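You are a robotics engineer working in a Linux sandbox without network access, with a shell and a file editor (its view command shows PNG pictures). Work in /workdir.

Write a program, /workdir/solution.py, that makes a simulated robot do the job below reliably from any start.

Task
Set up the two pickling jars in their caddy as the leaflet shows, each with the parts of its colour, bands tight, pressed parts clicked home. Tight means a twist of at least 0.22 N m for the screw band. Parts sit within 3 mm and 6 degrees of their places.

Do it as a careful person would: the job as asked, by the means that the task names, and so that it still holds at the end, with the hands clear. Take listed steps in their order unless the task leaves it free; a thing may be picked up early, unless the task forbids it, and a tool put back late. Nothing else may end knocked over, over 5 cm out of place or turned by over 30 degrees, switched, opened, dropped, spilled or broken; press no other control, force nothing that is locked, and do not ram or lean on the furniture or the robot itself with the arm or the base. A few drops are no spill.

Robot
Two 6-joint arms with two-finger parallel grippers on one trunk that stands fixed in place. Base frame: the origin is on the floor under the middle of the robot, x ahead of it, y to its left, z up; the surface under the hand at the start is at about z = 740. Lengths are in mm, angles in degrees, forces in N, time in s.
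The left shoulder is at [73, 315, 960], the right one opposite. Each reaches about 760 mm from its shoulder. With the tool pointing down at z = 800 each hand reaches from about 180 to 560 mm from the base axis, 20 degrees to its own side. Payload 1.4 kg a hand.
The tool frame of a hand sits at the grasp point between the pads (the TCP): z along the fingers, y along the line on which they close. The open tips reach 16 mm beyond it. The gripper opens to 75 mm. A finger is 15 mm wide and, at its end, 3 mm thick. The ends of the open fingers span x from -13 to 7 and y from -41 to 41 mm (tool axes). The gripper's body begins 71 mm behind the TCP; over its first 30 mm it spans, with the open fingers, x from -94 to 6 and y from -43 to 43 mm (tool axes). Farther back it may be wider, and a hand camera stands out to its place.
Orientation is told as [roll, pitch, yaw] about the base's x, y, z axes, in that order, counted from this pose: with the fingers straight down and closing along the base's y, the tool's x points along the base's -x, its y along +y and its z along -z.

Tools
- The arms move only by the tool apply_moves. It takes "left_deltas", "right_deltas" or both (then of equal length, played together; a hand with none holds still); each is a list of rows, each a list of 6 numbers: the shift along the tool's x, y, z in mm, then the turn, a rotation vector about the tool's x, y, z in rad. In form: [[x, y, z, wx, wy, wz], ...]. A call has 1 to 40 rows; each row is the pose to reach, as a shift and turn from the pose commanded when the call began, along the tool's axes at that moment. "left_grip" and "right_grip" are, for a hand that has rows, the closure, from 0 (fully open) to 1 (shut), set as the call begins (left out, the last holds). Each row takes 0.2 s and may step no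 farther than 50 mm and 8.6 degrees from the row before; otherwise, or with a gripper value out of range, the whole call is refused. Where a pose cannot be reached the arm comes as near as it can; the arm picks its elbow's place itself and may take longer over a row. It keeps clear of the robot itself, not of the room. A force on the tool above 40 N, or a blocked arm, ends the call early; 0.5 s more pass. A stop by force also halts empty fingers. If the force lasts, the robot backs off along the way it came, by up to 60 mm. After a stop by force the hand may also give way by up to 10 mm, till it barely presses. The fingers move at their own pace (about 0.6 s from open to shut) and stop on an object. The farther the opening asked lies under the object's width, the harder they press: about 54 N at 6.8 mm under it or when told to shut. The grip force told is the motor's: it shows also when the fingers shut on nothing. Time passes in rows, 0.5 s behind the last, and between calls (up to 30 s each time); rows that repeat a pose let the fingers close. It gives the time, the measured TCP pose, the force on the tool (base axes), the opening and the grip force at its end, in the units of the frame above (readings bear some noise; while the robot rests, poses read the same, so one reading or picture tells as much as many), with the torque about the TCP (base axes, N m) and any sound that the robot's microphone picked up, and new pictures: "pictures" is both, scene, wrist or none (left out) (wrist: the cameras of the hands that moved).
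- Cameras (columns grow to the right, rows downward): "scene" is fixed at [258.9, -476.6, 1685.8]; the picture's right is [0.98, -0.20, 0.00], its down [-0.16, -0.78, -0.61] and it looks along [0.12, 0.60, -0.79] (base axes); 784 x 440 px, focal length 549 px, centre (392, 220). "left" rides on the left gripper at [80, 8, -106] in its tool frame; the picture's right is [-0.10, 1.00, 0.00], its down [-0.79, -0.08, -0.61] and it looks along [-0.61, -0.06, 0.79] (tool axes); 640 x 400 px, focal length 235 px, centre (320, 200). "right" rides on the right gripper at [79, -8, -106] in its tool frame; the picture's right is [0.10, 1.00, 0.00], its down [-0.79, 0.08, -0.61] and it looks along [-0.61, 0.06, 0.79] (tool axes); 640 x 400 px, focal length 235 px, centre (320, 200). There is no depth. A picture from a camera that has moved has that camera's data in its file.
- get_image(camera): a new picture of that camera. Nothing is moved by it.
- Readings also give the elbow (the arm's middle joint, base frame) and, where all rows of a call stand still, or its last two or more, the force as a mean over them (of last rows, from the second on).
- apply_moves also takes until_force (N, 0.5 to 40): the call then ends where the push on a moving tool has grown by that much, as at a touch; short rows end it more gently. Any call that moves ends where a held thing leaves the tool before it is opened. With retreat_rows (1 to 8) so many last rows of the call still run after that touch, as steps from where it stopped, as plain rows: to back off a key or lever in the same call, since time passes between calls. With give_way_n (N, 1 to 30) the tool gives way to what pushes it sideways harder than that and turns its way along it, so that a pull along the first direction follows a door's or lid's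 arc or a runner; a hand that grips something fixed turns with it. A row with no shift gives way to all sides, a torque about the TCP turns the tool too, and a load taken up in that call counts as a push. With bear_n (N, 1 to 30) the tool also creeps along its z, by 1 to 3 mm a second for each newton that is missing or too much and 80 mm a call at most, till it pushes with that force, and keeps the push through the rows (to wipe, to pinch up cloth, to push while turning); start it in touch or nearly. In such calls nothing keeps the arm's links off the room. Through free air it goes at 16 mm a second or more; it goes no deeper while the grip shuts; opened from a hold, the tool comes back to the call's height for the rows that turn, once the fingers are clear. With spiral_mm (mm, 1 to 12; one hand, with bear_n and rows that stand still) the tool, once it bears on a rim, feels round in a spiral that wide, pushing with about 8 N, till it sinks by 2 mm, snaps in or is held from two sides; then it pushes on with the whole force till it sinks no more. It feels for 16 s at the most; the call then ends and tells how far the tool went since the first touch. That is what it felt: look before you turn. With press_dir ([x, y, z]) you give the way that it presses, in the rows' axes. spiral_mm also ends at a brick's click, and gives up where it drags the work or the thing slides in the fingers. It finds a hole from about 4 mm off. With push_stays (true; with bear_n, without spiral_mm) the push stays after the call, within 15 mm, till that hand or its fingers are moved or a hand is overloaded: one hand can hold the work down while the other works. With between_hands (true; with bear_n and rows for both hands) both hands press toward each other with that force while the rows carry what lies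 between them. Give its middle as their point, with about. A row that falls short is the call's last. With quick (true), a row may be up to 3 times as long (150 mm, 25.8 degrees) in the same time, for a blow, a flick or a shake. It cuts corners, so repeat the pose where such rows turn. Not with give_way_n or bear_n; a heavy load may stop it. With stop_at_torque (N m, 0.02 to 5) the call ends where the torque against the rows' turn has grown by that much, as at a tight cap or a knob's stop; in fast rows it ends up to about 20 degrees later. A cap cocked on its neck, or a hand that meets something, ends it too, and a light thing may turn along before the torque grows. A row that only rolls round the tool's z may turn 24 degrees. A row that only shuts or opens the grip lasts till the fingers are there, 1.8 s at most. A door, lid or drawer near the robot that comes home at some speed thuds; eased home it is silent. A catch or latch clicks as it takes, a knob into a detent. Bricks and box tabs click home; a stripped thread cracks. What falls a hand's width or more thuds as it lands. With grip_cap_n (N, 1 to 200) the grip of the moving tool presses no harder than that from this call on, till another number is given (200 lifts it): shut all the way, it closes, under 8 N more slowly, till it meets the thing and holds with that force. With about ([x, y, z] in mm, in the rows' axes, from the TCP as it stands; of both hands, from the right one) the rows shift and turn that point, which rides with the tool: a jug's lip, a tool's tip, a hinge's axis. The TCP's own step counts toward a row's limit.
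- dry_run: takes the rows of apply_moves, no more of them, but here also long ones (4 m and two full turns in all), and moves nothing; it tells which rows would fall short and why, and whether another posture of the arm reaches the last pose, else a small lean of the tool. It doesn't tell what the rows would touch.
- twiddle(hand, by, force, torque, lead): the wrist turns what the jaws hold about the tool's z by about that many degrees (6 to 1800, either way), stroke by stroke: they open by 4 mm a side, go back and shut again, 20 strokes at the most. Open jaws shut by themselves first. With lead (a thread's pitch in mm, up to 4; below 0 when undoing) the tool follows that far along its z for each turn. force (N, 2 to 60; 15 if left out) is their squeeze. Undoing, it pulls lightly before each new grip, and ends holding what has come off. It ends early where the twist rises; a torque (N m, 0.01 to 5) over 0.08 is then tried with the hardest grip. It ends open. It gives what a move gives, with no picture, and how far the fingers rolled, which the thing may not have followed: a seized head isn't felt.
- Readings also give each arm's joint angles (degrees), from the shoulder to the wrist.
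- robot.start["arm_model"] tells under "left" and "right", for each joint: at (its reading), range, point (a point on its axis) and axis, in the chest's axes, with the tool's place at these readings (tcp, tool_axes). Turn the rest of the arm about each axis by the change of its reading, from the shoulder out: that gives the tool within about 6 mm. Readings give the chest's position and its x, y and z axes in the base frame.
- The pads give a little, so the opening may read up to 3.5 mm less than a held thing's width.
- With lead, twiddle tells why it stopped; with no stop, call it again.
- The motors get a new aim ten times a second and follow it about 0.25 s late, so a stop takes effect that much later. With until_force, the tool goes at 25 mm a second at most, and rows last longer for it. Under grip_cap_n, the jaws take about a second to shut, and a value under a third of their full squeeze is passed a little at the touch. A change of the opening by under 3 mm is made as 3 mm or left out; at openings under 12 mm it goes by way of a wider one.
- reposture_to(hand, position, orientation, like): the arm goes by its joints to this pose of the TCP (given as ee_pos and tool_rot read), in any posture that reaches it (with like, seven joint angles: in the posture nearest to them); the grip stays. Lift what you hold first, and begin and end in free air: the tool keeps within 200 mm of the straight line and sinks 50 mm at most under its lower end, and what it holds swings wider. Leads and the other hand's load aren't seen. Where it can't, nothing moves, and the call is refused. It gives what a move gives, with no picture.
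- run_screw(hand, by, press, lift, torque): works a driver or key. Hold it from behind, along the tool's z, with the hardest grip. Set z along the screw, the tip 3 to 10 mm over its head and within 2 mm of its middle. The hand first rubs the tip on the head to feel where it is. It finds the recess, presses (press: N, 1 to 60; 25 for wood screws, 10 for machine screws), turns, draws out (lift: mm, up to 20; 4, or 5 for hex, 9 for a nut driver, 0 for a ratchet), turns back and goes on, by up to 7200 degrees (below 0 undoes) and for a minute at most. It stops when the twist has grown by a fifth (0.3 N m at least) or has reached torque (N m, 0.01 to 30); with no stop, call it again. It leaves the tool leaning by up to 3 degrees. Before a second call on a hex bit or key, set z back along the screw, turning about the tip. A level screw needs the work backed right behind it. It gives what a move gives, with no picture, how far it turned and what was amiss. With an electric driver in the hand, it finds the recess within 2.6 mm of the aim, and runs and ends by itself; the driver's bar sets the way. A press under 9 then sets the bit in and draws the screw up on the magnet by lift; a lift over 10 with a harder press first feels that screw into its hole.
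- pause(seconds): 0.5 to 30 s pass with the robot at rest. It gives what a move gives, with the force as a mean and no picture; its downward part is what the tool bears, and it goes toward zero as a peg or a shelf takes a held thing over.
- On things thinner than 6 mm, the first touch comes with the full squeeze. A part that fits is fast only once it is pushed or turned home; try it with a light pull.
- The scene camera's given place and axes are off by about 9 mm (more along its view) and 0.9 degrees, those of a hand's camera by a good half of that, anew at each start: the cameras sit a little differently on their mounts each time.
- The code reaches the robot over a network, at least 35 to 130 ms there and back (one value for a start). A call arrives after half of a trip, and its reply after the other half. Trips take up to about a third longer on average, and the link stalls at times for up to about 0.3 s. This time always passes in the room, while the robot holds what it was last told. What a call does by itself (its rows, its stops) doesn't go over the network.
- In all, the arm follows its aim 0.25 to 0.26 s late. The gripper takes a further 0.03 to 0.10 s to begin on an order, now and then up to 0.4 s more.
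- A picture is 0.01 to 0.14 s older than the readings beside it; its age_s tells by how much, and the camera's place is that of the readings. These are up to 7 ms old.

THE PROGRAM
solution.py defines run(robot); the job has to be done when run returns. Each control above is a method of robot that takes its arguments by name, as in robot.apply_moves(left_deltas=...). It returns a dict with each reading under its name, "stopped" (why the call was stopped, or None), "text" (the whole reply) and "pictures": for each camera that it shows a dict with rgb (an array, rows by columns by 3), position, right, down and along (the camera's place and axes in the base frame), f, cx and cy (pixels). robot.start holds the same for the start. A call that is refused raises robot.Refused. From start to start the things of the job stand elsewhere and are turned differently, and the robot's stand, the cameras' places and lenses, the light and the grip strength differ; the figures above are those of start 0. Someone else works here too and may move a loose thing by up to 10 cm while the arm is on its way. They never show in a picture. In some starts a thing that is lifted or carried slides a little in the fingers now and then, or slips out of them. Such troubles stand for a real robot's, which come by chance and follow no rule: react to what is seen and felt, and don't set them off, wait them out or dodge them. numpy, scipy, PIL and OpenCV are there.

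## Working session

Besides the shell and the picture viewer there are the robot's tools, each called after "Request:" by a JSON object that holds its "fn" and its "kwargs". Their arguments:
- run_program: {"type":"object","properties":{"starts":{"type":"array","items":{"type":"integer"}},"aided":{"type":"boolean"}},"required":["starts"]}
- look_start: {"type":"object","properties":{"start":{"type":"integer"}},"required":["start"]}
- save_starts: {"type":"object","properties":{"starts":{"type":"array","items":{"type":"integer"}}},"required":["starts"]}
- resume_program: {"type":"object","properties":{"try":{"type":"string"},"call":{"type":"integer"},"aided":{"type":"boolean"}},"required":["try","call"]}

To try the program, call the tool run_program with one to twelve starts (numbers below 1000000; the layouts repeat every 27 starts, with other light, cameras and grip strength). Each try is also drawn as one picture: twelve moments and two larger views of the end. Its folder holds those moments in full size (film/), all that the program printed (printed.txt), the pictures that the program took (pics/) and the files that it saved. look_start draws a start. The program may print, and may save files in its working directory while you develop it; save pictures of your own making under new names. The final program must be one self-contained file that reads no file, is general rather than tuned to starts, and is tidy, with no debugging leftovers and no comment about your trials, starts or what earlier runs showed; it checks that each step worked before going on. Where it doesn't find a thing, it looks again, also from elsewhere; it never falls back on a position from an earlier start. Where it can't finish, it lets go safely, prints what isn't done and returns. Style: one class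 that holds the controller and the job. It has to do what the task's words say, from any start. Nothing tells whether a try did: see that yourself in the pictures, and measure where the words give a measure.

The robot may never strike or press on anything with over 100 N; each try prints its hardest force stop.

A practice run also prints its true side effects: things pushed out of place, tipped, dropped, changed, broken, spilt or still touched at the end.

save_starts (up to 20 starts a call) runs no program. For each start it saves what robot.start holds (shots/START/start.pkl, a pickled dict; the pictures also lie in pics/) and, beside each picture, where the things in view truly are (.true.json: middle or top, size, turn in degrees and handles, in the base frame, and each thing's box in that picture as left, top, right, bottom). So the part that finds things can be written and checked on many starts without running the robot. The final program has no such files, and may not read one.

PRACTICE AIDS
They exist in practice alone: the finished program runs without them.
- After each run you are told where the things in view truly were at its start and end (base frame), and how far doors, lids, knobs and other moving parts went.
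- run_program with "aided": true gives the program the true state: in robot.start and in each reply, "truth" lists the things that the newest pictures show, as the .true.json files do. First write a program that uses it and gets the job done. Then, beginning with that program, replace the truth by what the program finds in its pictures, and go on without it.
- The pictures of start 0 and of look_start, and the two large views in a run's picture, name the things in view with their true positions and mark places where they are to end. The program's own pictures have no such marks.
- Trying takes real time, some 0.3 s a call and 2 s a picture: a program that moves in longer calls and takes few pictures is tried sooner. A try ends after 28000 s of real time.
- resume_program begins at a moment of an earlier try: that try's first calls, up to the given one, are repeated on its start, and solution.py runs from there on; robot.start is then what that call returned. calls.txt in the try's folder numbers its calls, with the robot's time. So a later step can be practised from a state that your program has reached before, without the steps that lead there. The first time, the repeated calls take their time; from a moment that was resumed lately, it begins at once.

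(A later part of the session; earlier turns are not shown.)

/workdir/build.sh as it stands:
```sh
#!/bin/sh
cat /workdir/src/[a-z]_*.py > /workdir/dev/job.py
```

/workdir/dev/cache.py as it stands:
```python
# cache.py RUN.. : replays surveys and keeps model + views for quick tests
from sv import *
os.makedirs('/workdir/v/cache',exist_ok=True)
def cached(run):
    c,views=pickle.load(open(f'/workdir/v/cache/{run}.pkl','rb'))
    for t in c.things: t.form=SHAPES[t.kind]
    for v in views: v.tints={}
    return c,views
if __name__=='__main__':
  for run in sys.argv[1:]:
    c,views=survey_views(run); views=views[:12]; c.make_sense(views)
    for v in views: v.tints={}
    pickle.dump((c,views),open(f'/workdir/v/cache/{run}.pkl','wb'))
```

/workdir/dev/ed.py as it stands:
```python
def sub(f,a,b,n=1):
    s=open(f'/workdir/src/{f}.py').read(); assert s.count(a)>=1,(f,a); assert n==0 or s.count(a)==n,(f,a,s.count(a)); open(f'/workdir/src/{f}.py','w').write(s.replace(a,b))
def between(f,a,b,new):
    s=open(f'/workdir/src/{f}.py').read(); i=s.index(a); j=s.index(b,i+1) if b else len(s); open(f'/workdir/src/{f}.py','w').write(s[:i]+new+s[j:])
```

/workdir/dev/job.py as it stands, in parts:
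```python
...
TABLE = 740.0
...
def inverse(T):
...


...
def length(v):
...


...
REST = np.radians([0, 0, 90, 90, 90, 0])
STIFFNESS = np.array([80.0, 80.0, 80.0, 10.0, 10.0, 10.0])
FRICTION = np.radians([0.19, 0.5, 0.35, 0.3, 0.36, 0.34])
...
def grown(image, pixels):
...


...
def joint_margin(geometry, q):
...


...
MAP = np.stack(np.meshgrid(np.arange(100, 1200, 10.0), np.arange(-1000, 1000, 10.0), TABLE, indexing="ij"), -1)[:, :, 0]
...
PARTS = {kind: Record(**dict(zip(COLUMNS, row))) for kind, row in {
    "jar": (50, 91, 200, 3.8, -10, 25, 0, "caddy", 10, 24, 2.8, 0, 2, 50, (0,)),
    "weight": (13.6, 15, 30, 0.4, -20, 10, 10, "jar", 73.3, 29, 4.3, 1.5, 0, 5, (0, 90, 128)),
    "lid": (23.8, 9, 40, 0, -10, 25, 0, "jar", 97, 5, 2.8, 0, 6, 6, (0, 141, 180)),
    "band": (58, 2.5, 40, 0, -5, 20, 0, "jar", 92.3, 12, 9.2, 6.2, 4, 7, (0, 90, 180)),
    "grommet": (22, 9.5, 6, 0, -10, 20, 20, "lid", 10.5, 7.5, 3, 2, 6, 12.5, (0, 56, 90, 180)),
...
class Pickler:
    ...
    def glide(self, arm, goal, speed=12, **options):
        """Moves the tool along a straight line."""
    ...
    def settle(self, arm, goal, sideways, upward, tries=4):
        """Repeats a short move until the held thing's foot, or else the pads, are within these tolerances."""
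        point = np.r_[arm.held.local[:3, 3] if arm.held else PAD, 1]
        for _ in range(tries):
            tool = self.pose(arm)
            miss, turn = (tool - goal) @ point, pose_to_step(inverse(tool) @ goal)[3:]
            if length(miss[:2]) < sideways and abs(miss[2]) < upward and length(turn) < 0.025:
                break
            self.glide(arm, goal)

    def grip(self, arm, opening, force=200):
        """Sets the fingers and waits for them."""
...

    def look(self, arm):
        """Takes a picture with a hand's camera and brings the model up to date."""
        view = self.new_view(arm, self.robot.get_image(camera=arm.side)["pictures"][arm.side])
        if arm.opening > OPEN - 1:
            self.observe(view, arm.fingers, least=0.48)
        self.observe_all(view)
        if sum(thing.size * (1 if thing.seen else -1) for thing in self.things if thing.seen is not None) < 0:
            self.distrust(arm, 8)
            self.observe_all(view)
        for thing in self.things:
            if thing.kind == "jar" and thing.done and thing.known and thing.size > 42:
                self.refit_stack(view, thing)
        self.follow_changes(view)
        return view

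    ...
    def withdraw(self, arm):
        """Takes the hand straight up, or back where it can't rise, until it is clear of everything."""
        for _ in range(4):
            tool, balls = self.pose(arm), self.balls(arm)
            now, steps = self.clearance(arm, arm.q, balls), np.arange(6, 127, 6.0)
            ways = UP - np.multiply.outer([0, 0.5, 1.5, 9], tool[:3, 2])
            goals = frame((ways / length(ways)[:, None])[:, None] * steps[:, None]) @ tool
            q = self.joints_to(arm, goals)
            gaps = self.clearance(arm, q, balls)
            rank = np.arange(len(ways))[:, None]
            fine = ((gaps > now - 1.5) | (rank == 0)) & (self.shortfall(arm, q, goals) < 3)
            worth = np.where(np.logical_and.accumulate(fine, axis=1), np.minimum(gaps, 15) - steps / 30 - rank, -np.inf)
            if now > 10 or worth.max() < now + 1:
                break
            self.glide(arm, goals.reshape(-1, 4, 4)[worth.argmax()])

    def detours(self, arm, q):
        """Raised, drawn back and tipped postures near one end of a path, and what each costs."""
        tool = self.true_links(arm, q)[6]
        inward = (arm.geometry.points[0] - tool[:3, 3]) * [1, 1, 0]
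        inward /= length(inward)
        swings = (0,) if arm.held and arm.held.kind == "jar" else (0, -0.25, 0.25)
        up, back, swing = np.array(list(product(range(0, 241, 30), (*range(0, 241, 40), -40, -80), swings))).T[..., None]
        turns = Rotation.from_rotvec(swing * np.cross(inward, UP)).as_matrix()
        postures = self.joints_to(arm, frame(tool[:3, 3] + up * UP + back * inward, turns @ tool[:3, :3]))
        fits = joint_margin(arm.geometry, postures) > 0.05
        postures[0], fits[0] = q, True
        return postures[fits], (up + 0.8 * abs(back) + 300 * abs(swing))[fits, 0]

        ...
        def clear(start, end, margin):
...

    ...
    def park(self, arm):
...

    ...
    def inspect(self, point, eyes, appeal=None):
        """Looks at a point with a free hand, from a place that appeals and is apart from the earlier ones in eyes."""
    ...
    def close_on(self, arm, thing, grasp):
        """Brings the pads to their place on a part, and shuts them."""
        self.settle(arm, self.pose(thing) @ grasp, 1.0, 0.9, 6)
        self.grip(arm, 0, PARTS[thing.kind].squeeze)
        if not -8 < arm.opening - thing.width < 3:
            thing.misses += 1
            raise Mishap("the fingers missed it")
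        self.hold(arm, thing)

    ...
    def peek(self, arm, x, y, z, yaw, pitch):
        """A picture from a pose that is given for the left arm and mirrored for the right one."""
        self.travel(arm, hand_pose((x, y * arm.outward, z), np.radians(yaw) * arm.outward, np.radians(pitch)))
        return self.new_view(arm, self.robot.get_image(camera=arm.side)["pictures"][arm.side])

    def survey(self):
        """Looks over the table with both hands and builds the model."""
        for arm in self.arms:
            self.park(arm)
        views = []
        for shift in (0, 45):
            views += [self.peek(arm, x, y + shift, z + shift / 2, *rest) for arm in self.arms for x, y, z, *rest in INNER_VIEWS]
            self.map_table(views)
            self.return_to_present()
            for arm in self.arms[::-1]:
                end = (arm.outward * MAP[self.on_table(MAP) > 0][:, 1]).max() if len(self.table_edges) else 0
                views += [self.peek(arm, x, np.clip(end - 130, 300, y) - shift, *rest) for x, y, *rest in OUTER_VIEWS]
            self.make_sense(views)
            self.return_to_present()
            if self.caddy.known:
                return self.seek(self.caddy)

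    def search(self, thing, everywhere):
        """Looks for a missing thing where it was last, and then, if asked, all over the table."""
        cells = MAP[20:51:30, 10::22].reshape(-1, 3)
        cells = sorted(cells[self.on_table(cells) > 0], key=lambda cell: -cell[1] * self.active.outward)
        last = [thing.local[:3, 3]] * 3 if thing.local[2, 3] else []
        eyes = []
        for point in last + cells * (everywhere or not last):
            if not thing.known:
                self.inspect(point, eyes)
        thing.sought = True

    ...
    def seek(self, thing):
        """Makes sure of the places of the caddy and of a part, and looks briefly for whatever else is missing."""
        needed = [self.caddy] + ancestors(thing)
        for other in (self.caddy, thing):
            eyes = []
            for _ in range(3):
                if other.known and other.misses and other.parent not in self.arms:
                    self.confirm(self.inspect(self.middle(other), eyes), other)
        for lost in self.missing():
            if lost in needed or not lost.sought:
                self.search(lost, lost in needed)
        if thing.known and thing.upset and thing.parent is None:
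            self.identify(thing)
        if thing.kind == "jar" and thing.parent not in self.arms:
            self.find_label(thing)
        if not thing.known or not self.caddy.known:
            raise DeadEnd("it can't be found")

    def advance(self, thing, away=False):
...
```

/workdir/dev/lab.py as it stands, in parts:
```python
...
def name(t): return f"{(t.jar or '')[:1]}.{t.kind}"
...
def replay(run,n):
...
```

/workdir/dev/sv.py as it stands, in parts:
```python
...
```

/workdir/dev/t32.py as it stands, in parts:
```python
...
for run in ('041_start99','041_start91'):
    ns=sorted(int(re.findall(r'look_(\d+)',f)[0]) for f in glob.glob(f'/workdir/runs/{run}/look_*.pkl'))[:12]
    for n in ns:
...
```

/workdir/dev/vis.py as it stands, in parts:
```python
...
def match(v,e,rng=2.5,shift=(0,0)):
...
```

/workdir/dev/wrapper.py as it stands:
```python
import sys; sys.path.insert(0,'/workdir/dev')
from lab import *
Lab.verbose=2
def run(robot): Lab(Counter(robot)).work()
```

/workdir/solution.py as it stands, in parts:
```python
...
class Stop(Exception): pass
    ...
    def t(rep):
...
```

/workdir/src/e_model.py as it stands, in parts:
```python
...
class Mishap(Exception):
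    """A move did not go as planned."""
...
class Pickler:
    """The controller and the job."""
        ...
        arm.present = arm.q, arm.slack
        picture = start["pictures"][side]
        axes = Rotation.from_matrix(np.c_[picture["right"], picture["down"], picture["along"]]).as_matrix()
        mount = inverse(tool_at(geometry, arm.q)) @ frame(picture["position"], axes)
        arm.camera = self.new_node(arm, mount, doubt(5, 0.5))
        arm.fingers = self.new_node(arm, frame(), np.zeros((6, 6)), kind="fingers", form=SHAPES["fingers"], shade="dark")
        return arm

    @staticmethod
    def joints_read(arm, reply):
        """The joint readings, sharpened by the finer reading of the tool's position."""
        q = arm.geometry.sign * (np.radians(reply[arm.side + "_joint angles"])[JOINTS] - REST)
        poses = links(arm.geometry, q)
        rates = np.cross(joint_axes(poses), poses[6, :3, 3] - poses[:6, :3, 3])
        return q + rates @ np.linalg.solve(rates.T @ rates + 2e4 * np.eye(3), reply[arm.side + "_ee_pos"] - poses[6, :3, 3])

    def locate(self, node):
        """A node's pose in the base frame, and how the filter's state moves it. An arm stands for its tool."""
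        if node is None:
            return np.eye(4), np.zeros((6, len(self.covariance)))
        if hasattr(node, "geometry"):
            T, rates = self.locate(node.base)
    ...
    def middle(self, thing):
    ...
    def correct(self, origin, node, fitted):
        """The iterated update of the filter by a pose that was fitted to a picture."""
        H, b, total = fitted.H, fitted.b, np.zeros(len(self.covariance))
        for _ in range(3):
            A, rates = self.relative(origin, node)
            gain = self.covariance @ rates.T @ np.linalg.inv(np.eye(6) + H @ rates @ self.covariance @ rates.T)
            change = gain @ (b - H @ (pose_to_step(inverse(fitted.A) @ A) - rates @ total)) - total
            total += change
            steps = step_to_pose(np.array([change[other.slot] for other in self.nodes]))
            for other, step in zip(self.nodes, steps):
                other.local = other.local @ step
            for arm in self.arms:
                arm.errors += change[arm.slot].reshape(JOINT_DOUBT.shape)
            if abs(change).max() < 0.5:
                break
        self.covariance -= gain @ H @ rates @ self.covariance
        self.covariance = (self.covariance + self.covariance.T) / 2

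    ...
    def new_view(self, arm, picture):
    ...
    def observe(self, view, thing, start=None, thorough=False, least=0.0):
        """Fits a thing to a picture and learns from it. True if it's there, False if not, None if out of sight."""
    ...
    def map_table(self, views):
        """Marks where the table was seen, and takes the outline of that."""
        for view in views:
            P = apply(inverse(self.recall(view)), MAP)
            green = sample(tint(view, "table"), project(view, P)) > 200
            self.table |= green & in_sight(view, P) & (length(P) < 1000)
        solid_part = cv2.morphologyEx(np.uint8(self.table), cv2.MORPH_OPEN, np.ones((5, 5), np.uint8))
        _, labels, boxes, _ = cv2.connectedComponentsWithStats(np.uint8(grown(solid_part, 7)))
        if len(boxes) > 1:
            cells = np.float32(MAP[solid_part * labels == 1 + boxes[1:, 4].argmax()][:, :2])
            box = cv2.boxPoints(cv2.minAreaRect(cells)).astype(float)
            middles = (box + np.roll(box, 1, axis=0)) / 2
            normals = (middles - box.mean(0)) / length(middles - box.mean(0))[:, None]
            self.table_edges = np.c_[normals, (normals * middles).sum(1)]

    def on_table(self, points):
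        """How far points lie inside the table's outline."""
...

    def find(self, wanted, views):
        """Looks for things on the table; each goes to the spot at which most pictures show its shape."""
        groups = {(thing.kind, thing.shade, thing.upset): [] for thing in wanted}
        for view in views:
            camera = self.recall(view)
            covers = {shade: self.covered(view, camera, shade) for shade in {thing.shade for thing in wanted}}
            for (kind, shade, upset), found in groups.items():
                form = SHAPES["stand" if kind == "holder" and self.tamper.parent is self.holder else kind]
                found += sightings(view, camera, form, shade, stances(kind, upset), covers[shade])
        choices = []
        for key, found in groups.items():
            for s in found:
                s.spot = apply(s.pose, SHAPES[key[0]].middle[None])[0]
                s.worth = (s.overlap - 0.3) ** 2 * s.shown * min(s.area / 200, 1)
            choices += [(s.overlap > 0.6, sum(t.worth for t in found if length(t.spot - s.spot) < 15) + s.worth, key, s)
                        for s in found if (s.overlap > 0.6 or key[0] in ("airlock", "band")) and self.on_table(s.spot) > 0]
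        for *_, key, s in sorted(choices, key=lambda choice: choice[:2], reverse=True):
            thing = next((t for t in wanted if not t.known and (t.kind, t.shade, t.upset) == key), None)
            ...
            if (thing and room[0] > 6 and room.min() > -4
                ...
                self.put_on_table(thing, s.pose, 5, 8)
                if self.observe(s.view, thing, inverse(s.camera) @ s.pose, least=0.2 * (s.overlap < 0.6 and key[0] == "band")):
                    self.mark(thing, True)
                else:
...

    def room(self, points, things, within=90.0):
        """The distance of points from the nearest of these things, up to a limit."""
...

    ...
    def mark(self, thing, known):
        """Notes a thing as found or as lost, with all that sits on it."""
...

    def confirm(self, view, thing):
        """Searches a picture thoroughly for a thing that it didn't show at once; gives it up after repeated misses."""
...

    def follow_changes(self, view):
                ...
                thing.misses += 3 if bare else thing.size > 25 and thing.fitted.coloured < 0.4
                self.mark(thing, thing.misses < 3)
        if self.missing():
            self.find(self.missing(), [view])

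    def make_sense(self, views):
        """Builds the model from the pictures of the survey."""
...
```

```bash
cd /workdir/dev; cat > e1.py <<'E'
from ed import *
sub('e_model','''cv2.MORPH_OPEN, np.ones((5, 5), np.uint8))
        _, labels, boxes, _ = cv2.connectedComponentsWithStats(np.uint8(grown(solid_part, 7)))''','''cv2.MORPH_OPEN, np.ones((5, 5), np.uint8), borderValue=0)
        _, labels, boxes, _ = cv2.connectedComponentsWithStats(np.uint8(grown(solid_part, 3)))''')
sub('i_job','''        for arm in self.arms:
            self.park(arm)
        views = []
''','''        views = []
        for arm in self.arms:
            self.park(arm)
            views.append(self.snap(arm))
''')
sub('i_job','''        return self.new_view(arm, self.robot.get_image(camera=arm.side)["pictures"][arm.side])
''','''        return self.snap(arm)
''')
sub('f_move','''    def look(self, arm):
        """Takes a picture with a hand's camera and brings the model up to date."""
        view = self.new_view(arm, self.robot.get_image(camera=arm.side)["pictures"][arm.side])
''','''    def snap(self, arm):
        return self.new_view(arm, self.robot.get_image(camera=arm.side)["pictures"][arm.side])

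    def look(self, arm):
        """Takes a picture with a hand's camera and brings the model up to date."""
        view = self.snap(arm)
''')
sub('i_job','''        cells = MAP[20:51:30, 10::22].reshape(-1, 3)
        cells = sorted(cells[self.on_table(cells) > 0], key=lambda cell: -cell[1] * self.active.outward)
        last = [thing.local[:3, 3]] * 3 if thing.local[2, 3] else []
        eyes = []
        for point in last + cells * (everywhere or not last):
            if not thing.known:
                self.inspect(point, eyes)
''','''        cells = MAP[16:57:20, 10::22].reshape(-1, 3) + self.chance.uniform(-50, 50, 3) * [1, 1, 0]
        cells = sorted(cells[self.on_table(cells) > -40], key=lambda cell: -cell[1] * self.active.outward)
        last = [thing.local[:3, 3]] * 3 if thing.local[2, 3] else []
        eyes = []
        for point in last + cells * (everywhere or not last):
            if not thing.known:
                self.inspect(point, eyes, lambda eye: (eye[2] - TABLE) / 150)
''')
sub('f_move','''            if length(miss[:2]) < sideways and abs(miss[2]) < upward and length(turn) < 0.025:
                break
            self.glide(arm, goal)
''','''            if length(miss[:2]) < sideways and abs(miss[2]) < upward and length(turn) < 0.025:
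                return
            self.glide(arm, goal)
        arm.astray = abs(arm.command - arm.q).max() > 0.1
''')
sub('f_move','''        fits = joint_margin(arm.geometry, postures) > 0.05
''','''        fits = (joint_margin(arm.geometry, postures) > 0.05) & (postures[:, 2] > min(q[2], STRETCHED) - 0.02)
''')
sub('f_move','''            worth = np.where(np.logical_and.accumulate(fine, axis=1), np.minimum(gaps, 15) - steps / 30 - rank, -np.inf)
''','''            worth = np.minimum(gaps, 15) - steps / 30 - rank - 25 * np.maximum(min(arm.q[2], STRETCHED) - q[..., 2], 0)
            worth = np.where(np.logical_and.accumulate(fine, axis=1), worth, -np.inf)
''')
sub('a_head','''STIFFNESS =''','''STRETCHED = np.radians(-57)
STIFFNESS =''')
E
python e1.py; ../build.sh; cat > tb3.py <<'E'
from cache import *
runs=[os.path.basename(p)[:-4] for p in sorted(glob.glob('/workdir/v/cache/*'))]
for run in runs:
    c,views=cached(run); r=[]
    for vs in (views[:8],views):
        c.table[:]=False; c.map_table(vs); Y=MAP[c.on_table(MAP)>0]; r+=[Y[:,0].min(),Y[:,1].min(),Y[:,1].max()]
    print(run,r)
E
python tb3.py | sed 's/np.float64//g' | awk 'NR%2'
```

```text
024_start13 [(260.0), (-720.0), (630.0), (270.0), (-710.0), (620.0)]
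024_start25 [(330.0), (-700.0), (620.0), (320.0), (-710.0), (620.0)]
025_start1 [(280.0), (-720.0), (620.0), (280.0), (-720.0), (620.0)]
025_start3 [(300.0), (-860.0), (490.0), (300.0), (-870.0), (490.0)]
025_start5 [(220.0), (-710.0), (630.0), (220.0), (-720.0), (630.0)]
025_start7 [(210.0), (-870.0), (480.0), (210.0), (-870.0), (480.0)]
026_start11 [(260.0), (-770.0), (580.0), (260.0), (-770.0), (580.0)]
026_start14 [(250.0), (-430.0), (920.0), (250.0), (-430.0), (930.0)]
026_start16 [(240.0), (-810.0), (510.0), (240.0), (-810.0), (510.0)]
026_start9 [(240.0), (-820.0), (530.0), (230.0), (-830.0), (530.0)]
027_start18 [(270.0), (-810.0), (510.0), (260.0), (-820.0), (510.0)]
027_start21 [(220.0), (-760.0), (560.0), (220.0), (-770.0), (560.0)]
027_start23 [(260.0), (-810.0), (520.0), (260.0), (-820.0), (520.0)]
027_start26 [(330.0), (-870.0), (460.0), (310.0), (-880.0), (470.0)]
028_start29 [(230.0), (-460.0), (850.0), (230.0), (-460.0), (860.0)]
028_start33 [(270.0), (-860.0), (460.0), (270.0), (-860.0), (460.0)]
028_start35 [(260.0), (-410.0), (910.0), (260.0), (-410.0), (910.0)]
028_start46 [(210.0), (-780.0), (570.0), (220.0), (-770.0), (560.0)]
039_start80 [(310.0), (-870.0), (480.0), (320.0), (-870.0), (470.0)]
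039_start82 [(270.0), (-710.0), (620.0), (280.0), (-710.0), (620.0)]
039_start84 [(300.0), (-850.0), (490.0), (300.0), (-870.0), (490.0)]
039_start86 [(240.0), (-700.0), (620.0), (220.0), (-720.0), (630.0)]
039_start88 [(230.0), (-860.0), (460.0), (220.0), (-860.0), (460.0)]
039_start90 [(230.0), (-810.0), (520.0), (230.0), (-820.0), (520.0)]
041_start101 [(240.0), (-740.0), (630.0), (250.0), (-740.0), (630.0)]
041_start91 [(200.0), (-510.0), (810.0), (180.0), (-510.0), (820.0)]
041_start93 [(170.0), (-820.0), (540.0), (170.0), (-820.0), (540.0)]
041_start95 [(260.0), (-420.0), (910.0), (260.0), (-420.0), (920.0)]
041_start97 [(240.0), (-810.0), (510.0), (240.0), (-820.0), (510.0)]
041_start99 [(270.0), (-800.0), (520.0), (270.0), (-810.0), (520.0)]
```

```bash
cd /workdir/dev; python - <<'E'
import glob,re,collections,numpy as np
D=collections.defaultdict(list)
for f in sorted(glob.glob('/workdir/runs/039_*/log.txt')+glob.glob('/workdir/runs/041_*/log.txt')):
    cur=None; phase=None
    for l in open(f):
        m=re.match(r'== (\S+) at',l)
        if m: cur=m[1]; phase='pick'
        if 'close_on' in l: phase='held'
        if l.startswith('   look') and phase=='pick':
            m=re.search(re.escape(cur)+r'(!?)\((\d+),([\d.]+),([\d.]+)\)',l)
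            if m and int(m[2])>60: D[cur.split('.')[1]].append((float(m[4]),f.split('/')[3],l.split()[1]))
for k,v in D.items():
    s=np.array([x[0] for x in v]); print(k,len(s),np.percentile(s,[1,5,25,50]).round(2),[x for x in sorted(v) if x[0]<.6 and not(k=='airlock' and 'start93' in x[1])][:12])
E
```

```text
cap 109 [0.49 0.57 0.69 0.73] [(0.48, '039_start90', '907:'), (0.49, '039_start90', '912:'), (0.52, '039_start84', '40:'), (0.52, '039_start87', '841:'), (0.54, '039_start84', '49:'), (0.56, '039_start79', '37:'), (0.58, '041_start98', '767:'), (0.59, '041_start95', '732:')]
band 137 [0.27 0.6  0.68 0.72] [(0.16, '039_start79', '635:'), (0.24, '039_start79', '474:'), (0.31, '039_start79', '447:'), (0.33, '039_start79', '440:'), (0.5, '041_start98', '335:'), (0.57, '041_start96', '434:')]
jar 87 [0.21 0.25 0.62 0.69] [(0.18, '039_start80', '81:'), (0.22, '041_start99', '68:'), (0.23, '041_start97', '71:'), (0.23, '041_start97', '82:'), (0.25, '041_start97', '67:'), (0.25, '041_start97', '77:'), (0.26, '041_start97', '69:'), (0.29, '041_start97', '75:'), (0.3, '041_start97', '73:'), (0.53, '039_start87', '39:'), (0.54, '041_start101', '143:'), (0.54, '041_start95', '37:')]
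weight 92 [0.53 0.56 0.62 0.68] [(0.52, '041_start96', '188:'), (0.53, '041_start96', '154:'), (0.53, '041_start96', '190:'), (0.54, '041_start101', '204:'), (0.55, '041_start98', '113:'), (0.56, '039_start83', '136:'), (0.56, '039_start90', '170:'), (0.57, '041_start95', '113:'), (0.58, '041_start96', '157:'), (0.58, '041_start97', '133:'), (0.59, '039_start83', '133:'), (0.59, '041_start98', '143:')]
lid 97 [0.58 0.65 0.72 0.76] [(0.52, '039_start83', '165:'), (0.58, '041_start95', '209:')]
airlock 302 [0.24 0.31 0.51 0.62] [(0.14, '041_start99', '629:'), (0.42, '041_start97', '635:'), (0.43, '041_start94', '581:'), (0.47, '041_start97', '640:'), (0.49, '041_start96', '798:'), (0.5, '041_start98', '539:'), (0.5, '041_start99', '570:'), (0.5, '041_start99', '573:'), (0.51, '041_start94', '613:'), (0.51, '041_start97', '510:'), (0.52, '039_start84', '678:'), (0.52, '039_start90', '525:')]
grommet 163 [0.5  0.54 0.74 0.81] [(0.48, '039_start82', '541:'), (0.49, '039_start82', '431:'), (0.51, '039_start82', '484:'), (0.51, '039_start82', '496:'), (0.51, '039_start82', '518:'), (0.52, '039_start82', '467:'), (0.52, '039_start82', '472:'), (0.53, '039_start82', '506:'), (0.54, '039_start82', '528:'), (0.54, '039_start82', '530:'), (0.55, '039_start82', '510:'), (0.55, '039_start82', '515:')]
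bell 87 [0.52 0.59 0.67 0.72] [(0.43, '039_start87', '687:'), (0.53, '039_start83', '807:'), (0.54, '039_start80', '792:'), (0.55, '041_start95', '654:'), (0.59, '039_start90', '690:')]
tamper 51 [0.32 0.46 0.57 0.64] [(0.28, '041_start96', '1063:'), (0.37, '041_start98', '862:'), (0.43, '041_start98', '864:'), (0.49, '041_start95', '771:'), (0.5, '041_start96', '1102:'), (0.5, '041_start97', '851:'), (0.52, '041_start101', '1057:'), (0.52, '041_start97', '853:'), (0.53, '039_start82', '1035:'), (0.54, '041_start101', '1054:'), (0.54, '041_start95', '773:'), (0.56, '041_start96', '1100:')]
```

```bash
cd /workdir/runs/041_start97; awk '/look 6[0-9]/{f=1} f{print} /look 10[0-9]/{exit}' log.txt | grep -v glide | cut -c1-220 | head -50; cd ../041_start99;  awk '/look 6[0-9]/{f=1} f{print} /look 8[0-9]/{exit}' log.txt | grep -v glide | cut -c1-220 | head -20
```

```text
   look 63: p.jar!(43,1.00,0.24) o.jar(287,0.99,0.75)
  leave [59-63]  F [-1.3 -0.4 -0.6] Mz -0.02 w 60.5
== o.jar at call 63 t 144.4 real 43103
 DONE o.jar [-0.  -0.5  0.9] tilt 0.1 [ 4.   0.  -1.9 -4. ]
== p.jar at call 63 t 144.4 real 43103
  inspect [513. -55. 788.]
   look 67: p.jar!(238,0.53,0.25) .caddy!(247,0.09,0.40)
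  inspect [513. -55. 788.]
   look 69: p.jar!(140,0.77,0.26)
  inspect [513. -55. 788.]
   look 71: p.jar!(185,0.67,0.23)
  inspect [513. -55. 788.]
   look 73: p.jar!(238,0.56,0.30)
  inspect [513. -55. 788.]
   look 75: p.jar!(237,0.59,0.29)
  inspect [513. -55. 788.]
   look 77: p.jar!(244,0.57,0.25) .caddy!(245,0.10,0.41)
 plan p.jar right cost 1.6 [512. -59. 848.] yaw 73 lean -20 -> seat [ 465. -174.  858.] yaw -52 lean -20 (0.1s)
   look 82: p.jar!(321,0.52,0.23)
MISHAP [82] p.jar: things stand otherwise than planned ['pick']
  recover [82-83]  F [0.1 0.9 0.4] Mz 0.04 w 66.4
== p.jar at call 83 t 199.7 real 43159
  inspect [ 476. -245.  757.]
   look 85:
  inspect [507. -53. 788.]
   look 89: .caddy!(250,0.10,0.43)
  inspect [507. -53. 788.]
   look 93:
  inspect [508. -53. 788.]
   look 95:
  inspect [512. -55. 787.]
   look 99:
 plan p.jar right cost 0.2 [506. -55. 847.] yaw 15 lean -16 -> seat [ 464. -179.  858.] yaw 23 lean -15 (0.1s)
   look 103:
   look 65: p.jar(288,0.97,0.75)
  leave [61-65]  F [ 0.6 -0.1 -0.6] Mz 0.01 w 60.4
== p.jar at call 65 t 144.9 real 43165
 DONE p.jar [ 0.1  0.1 -0.1] tilt 0.5 [ 4.  -4.   0.  -1.9]
== o.jar at call 65 t 144.9 real 43165
  inspect [ 408. -478.  788.]
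   look 68: o.jar!(238,0.80,0.22)
  inspect [ 408. -478.  788.]
   look 70: o.jar!(161,0.70,0.67)
  inspect [ 465. -450.  788.]
   look 73:
  inspect [ 459. -455.  788.]
   look 76:
 plan o.jar right cost 0.4 [ 458. -455.  848.] yaw 14 lean -10 -> seat [ 473. -207.  858.] yaw -33 lean -10 (0.1s)
   look 79:
  settle [79-79] 3 10  F [-2.6  0.8 -0.4] Mz -0.03 w 66.4
   look 81: o.jar(359,0.98,0.81)
```

```bash
cd /workdir/dev; cat > e1.py <<'E'
from ed import *
sub('i_job','''                self.inspect(point, eyes, lambda eye: (eye[2] - TABLE) / 150)
''','''                self.inspect(point, eyes, lambda eye: (eye[2] - TABLE) / 200)
''')
sub('e_model','''    def find(self, wanted, views):''','''    def find(self, wanted, views, least=0.0):''')
sub('e_model','''                if self.observe(s.view, thing, inverse(s.camera) @ s.pose, least=0.2 * (s.overlap < 0.6 and key[0] == "band")):
''','''                faint = s.overlap < 0.6 and thing.kind == "band"
                if self.observe(s.view, thing, inverse(s.camera) @ s.pose, least=max(least, 0.2 * faint)):
''')
sub('e_model','''    def room(self, points''','''    def find_anew(self, view, thing):
        """Searches a picture afresh for a part that fits it badly; it keeps its pose unless another fits well."""
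        faces, misses, thing.known = thing.faces, thing.misses, False
        self.find([thing], [view], max(thing.fitted.merit + 0.12, 0.18))
        if thing.known:
            thing.seen = True
        else:
            thing.faces, thing.misses, thing.known = faces, misses, True

    def room(self, points''')
sub('e_model','''                self.mark(thing, thing.misses < 3)
''','''                self.mark(thing, thing.misses < 3)
            if (thing.known and thing.seen is not None and thing.parent is None and thing.kind in PARTS
                    and thing.fitted.count > 80 and thing.fitted.support < 0.5):
                self.find_anew(view, thing)
''')
E
python e1.py; ../build.sh; cat > fa.py <<'E'
from lab import *
import sys
def test(run,n):
    c,arm,v=replay(run,n); c.robot=None
    c.snap=lambda arm:v
    def fa(view,t):
        b=c.middle(t); s=t.fitted.support; t0=time.time(); Pickler.find_anew(c,view,t)
        if t.seen and length(c.middle(t)-b)>0.5: print(run,n,name(t),f'support {s:.2f}->{t.fitted.support:.2f} moved {length(c.middle(t)-b):.1f}',c.middle(t).round(),f'{time.time()-t0:.2f}s')
        else: stats.append(time.time()-t0)
    c.find_anew=fa
    Pickler.look(c,arm)
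stats=[]
for run in sys.argv[1:]:
    ns=sorted(int(f.split('_')[-1][:-4]) for f in glob.glob(f'/workdir/runs/{run}/look_*.pkl'))[12:]
    for n in ns[:150]: test(run,n)
    print(run,'vain',len(stats),sum(stats)); stats.clear()
E
(timeout 550 python fa.py 041_start93 041_start96 > ../v/fa1.txt 2>&1 &  timeout 550 python fa.py 041_start97 041_start98 > ../v/fa2.txt 2>&1; wait); cat ../v/fa1.txt ../v/fa2.txt | cut -c1-150 | awk '!s[$1 $3]++ || NR<12'
```

```text
041_start93 45 o.airlock support 0.39->0.78 moved 10.4 [ 389. -639.  756.] 0.10s
041_start93 55 o.airlock support 0.38->0.79 moved 11.7 [ 389. -641.  756.] 0.08s
041_start93 57 o.airlock support 0.34->0.72 moved 12.3 [ 388. -642.  756.] 0.07s
041_start93 63 o.airlock support 0.37->0.55 moved 22.1 [ 377. -653.  757.] 0.08s
041_start93 252 o.airlock support 0.23->0.55 moved 13.9 [ 389. -641.  756.] 0.12s
041_start93 516 o.airlock support 0.17->0.81 moved 4.7 [ 388. -641.  757.] 0.05s
041_start93 520 o.airlock support 0.40->0.75 moved 20.9 [ 387. -641.  757.] 0.12s
041_start93 523 o.airlock support 0.41->0.80 moved 20.7 [ 386. -641.  757.] 0.06s
041_start93 533 o.airlock support 0.30->0.78 moved 22.0 [ 387. -639.  757.] 0.09s
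041_start93 536 o.airlock support 0.45->0.79 moved 19.9 [ 387. -641.  757.] 0.10s
041_start93 539 o.airlock support 0.37->0.79 moved 20.1 [ 387. -640.  757.] 0.09s
041_start93 vain 15 0.843970537185669
041_start96 vain 4 2.0147650241851807
041_start97 67 p.jar support 0.25->0.66 moved 5.9 [507. -56. 791.] 1.10s
041_start97 vain 4 1.2754435539245605
041_start98 vain 4 0.3341505527496338
```

```bash
cd /workdir/dev; cat > e1.py <<'E'
from ed import *
sub('h_work','''            thing.misses += 1
            raise Mishap("the fingers missed it")''','''            thing.misses += 1
            self.suspect_fall(thing)
            raise Mishap("the fingers missed it")''')
sub('i_job','''        if not thing.known or not self.caddy.known:
            raise''','''        if not thing.known or not self.caddy.known:
            self.suspect_fall(thing)
            raise''')
sub('e_model','''    def confirm(self, view, thing):''','''    @staticmethod
    def suspect_fall(thing):
        """Allows from now on that a part on the table may lie otherwise than it was laid out."""
        thing.upset |= thing.parent is None and thing.kind not in ("jar", "caddy")

    def confirm(self, view, thing):''')
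E
python e1.py; ../build.sh; cp wrapper.py ../solution.py
```

```text
(no output)
```

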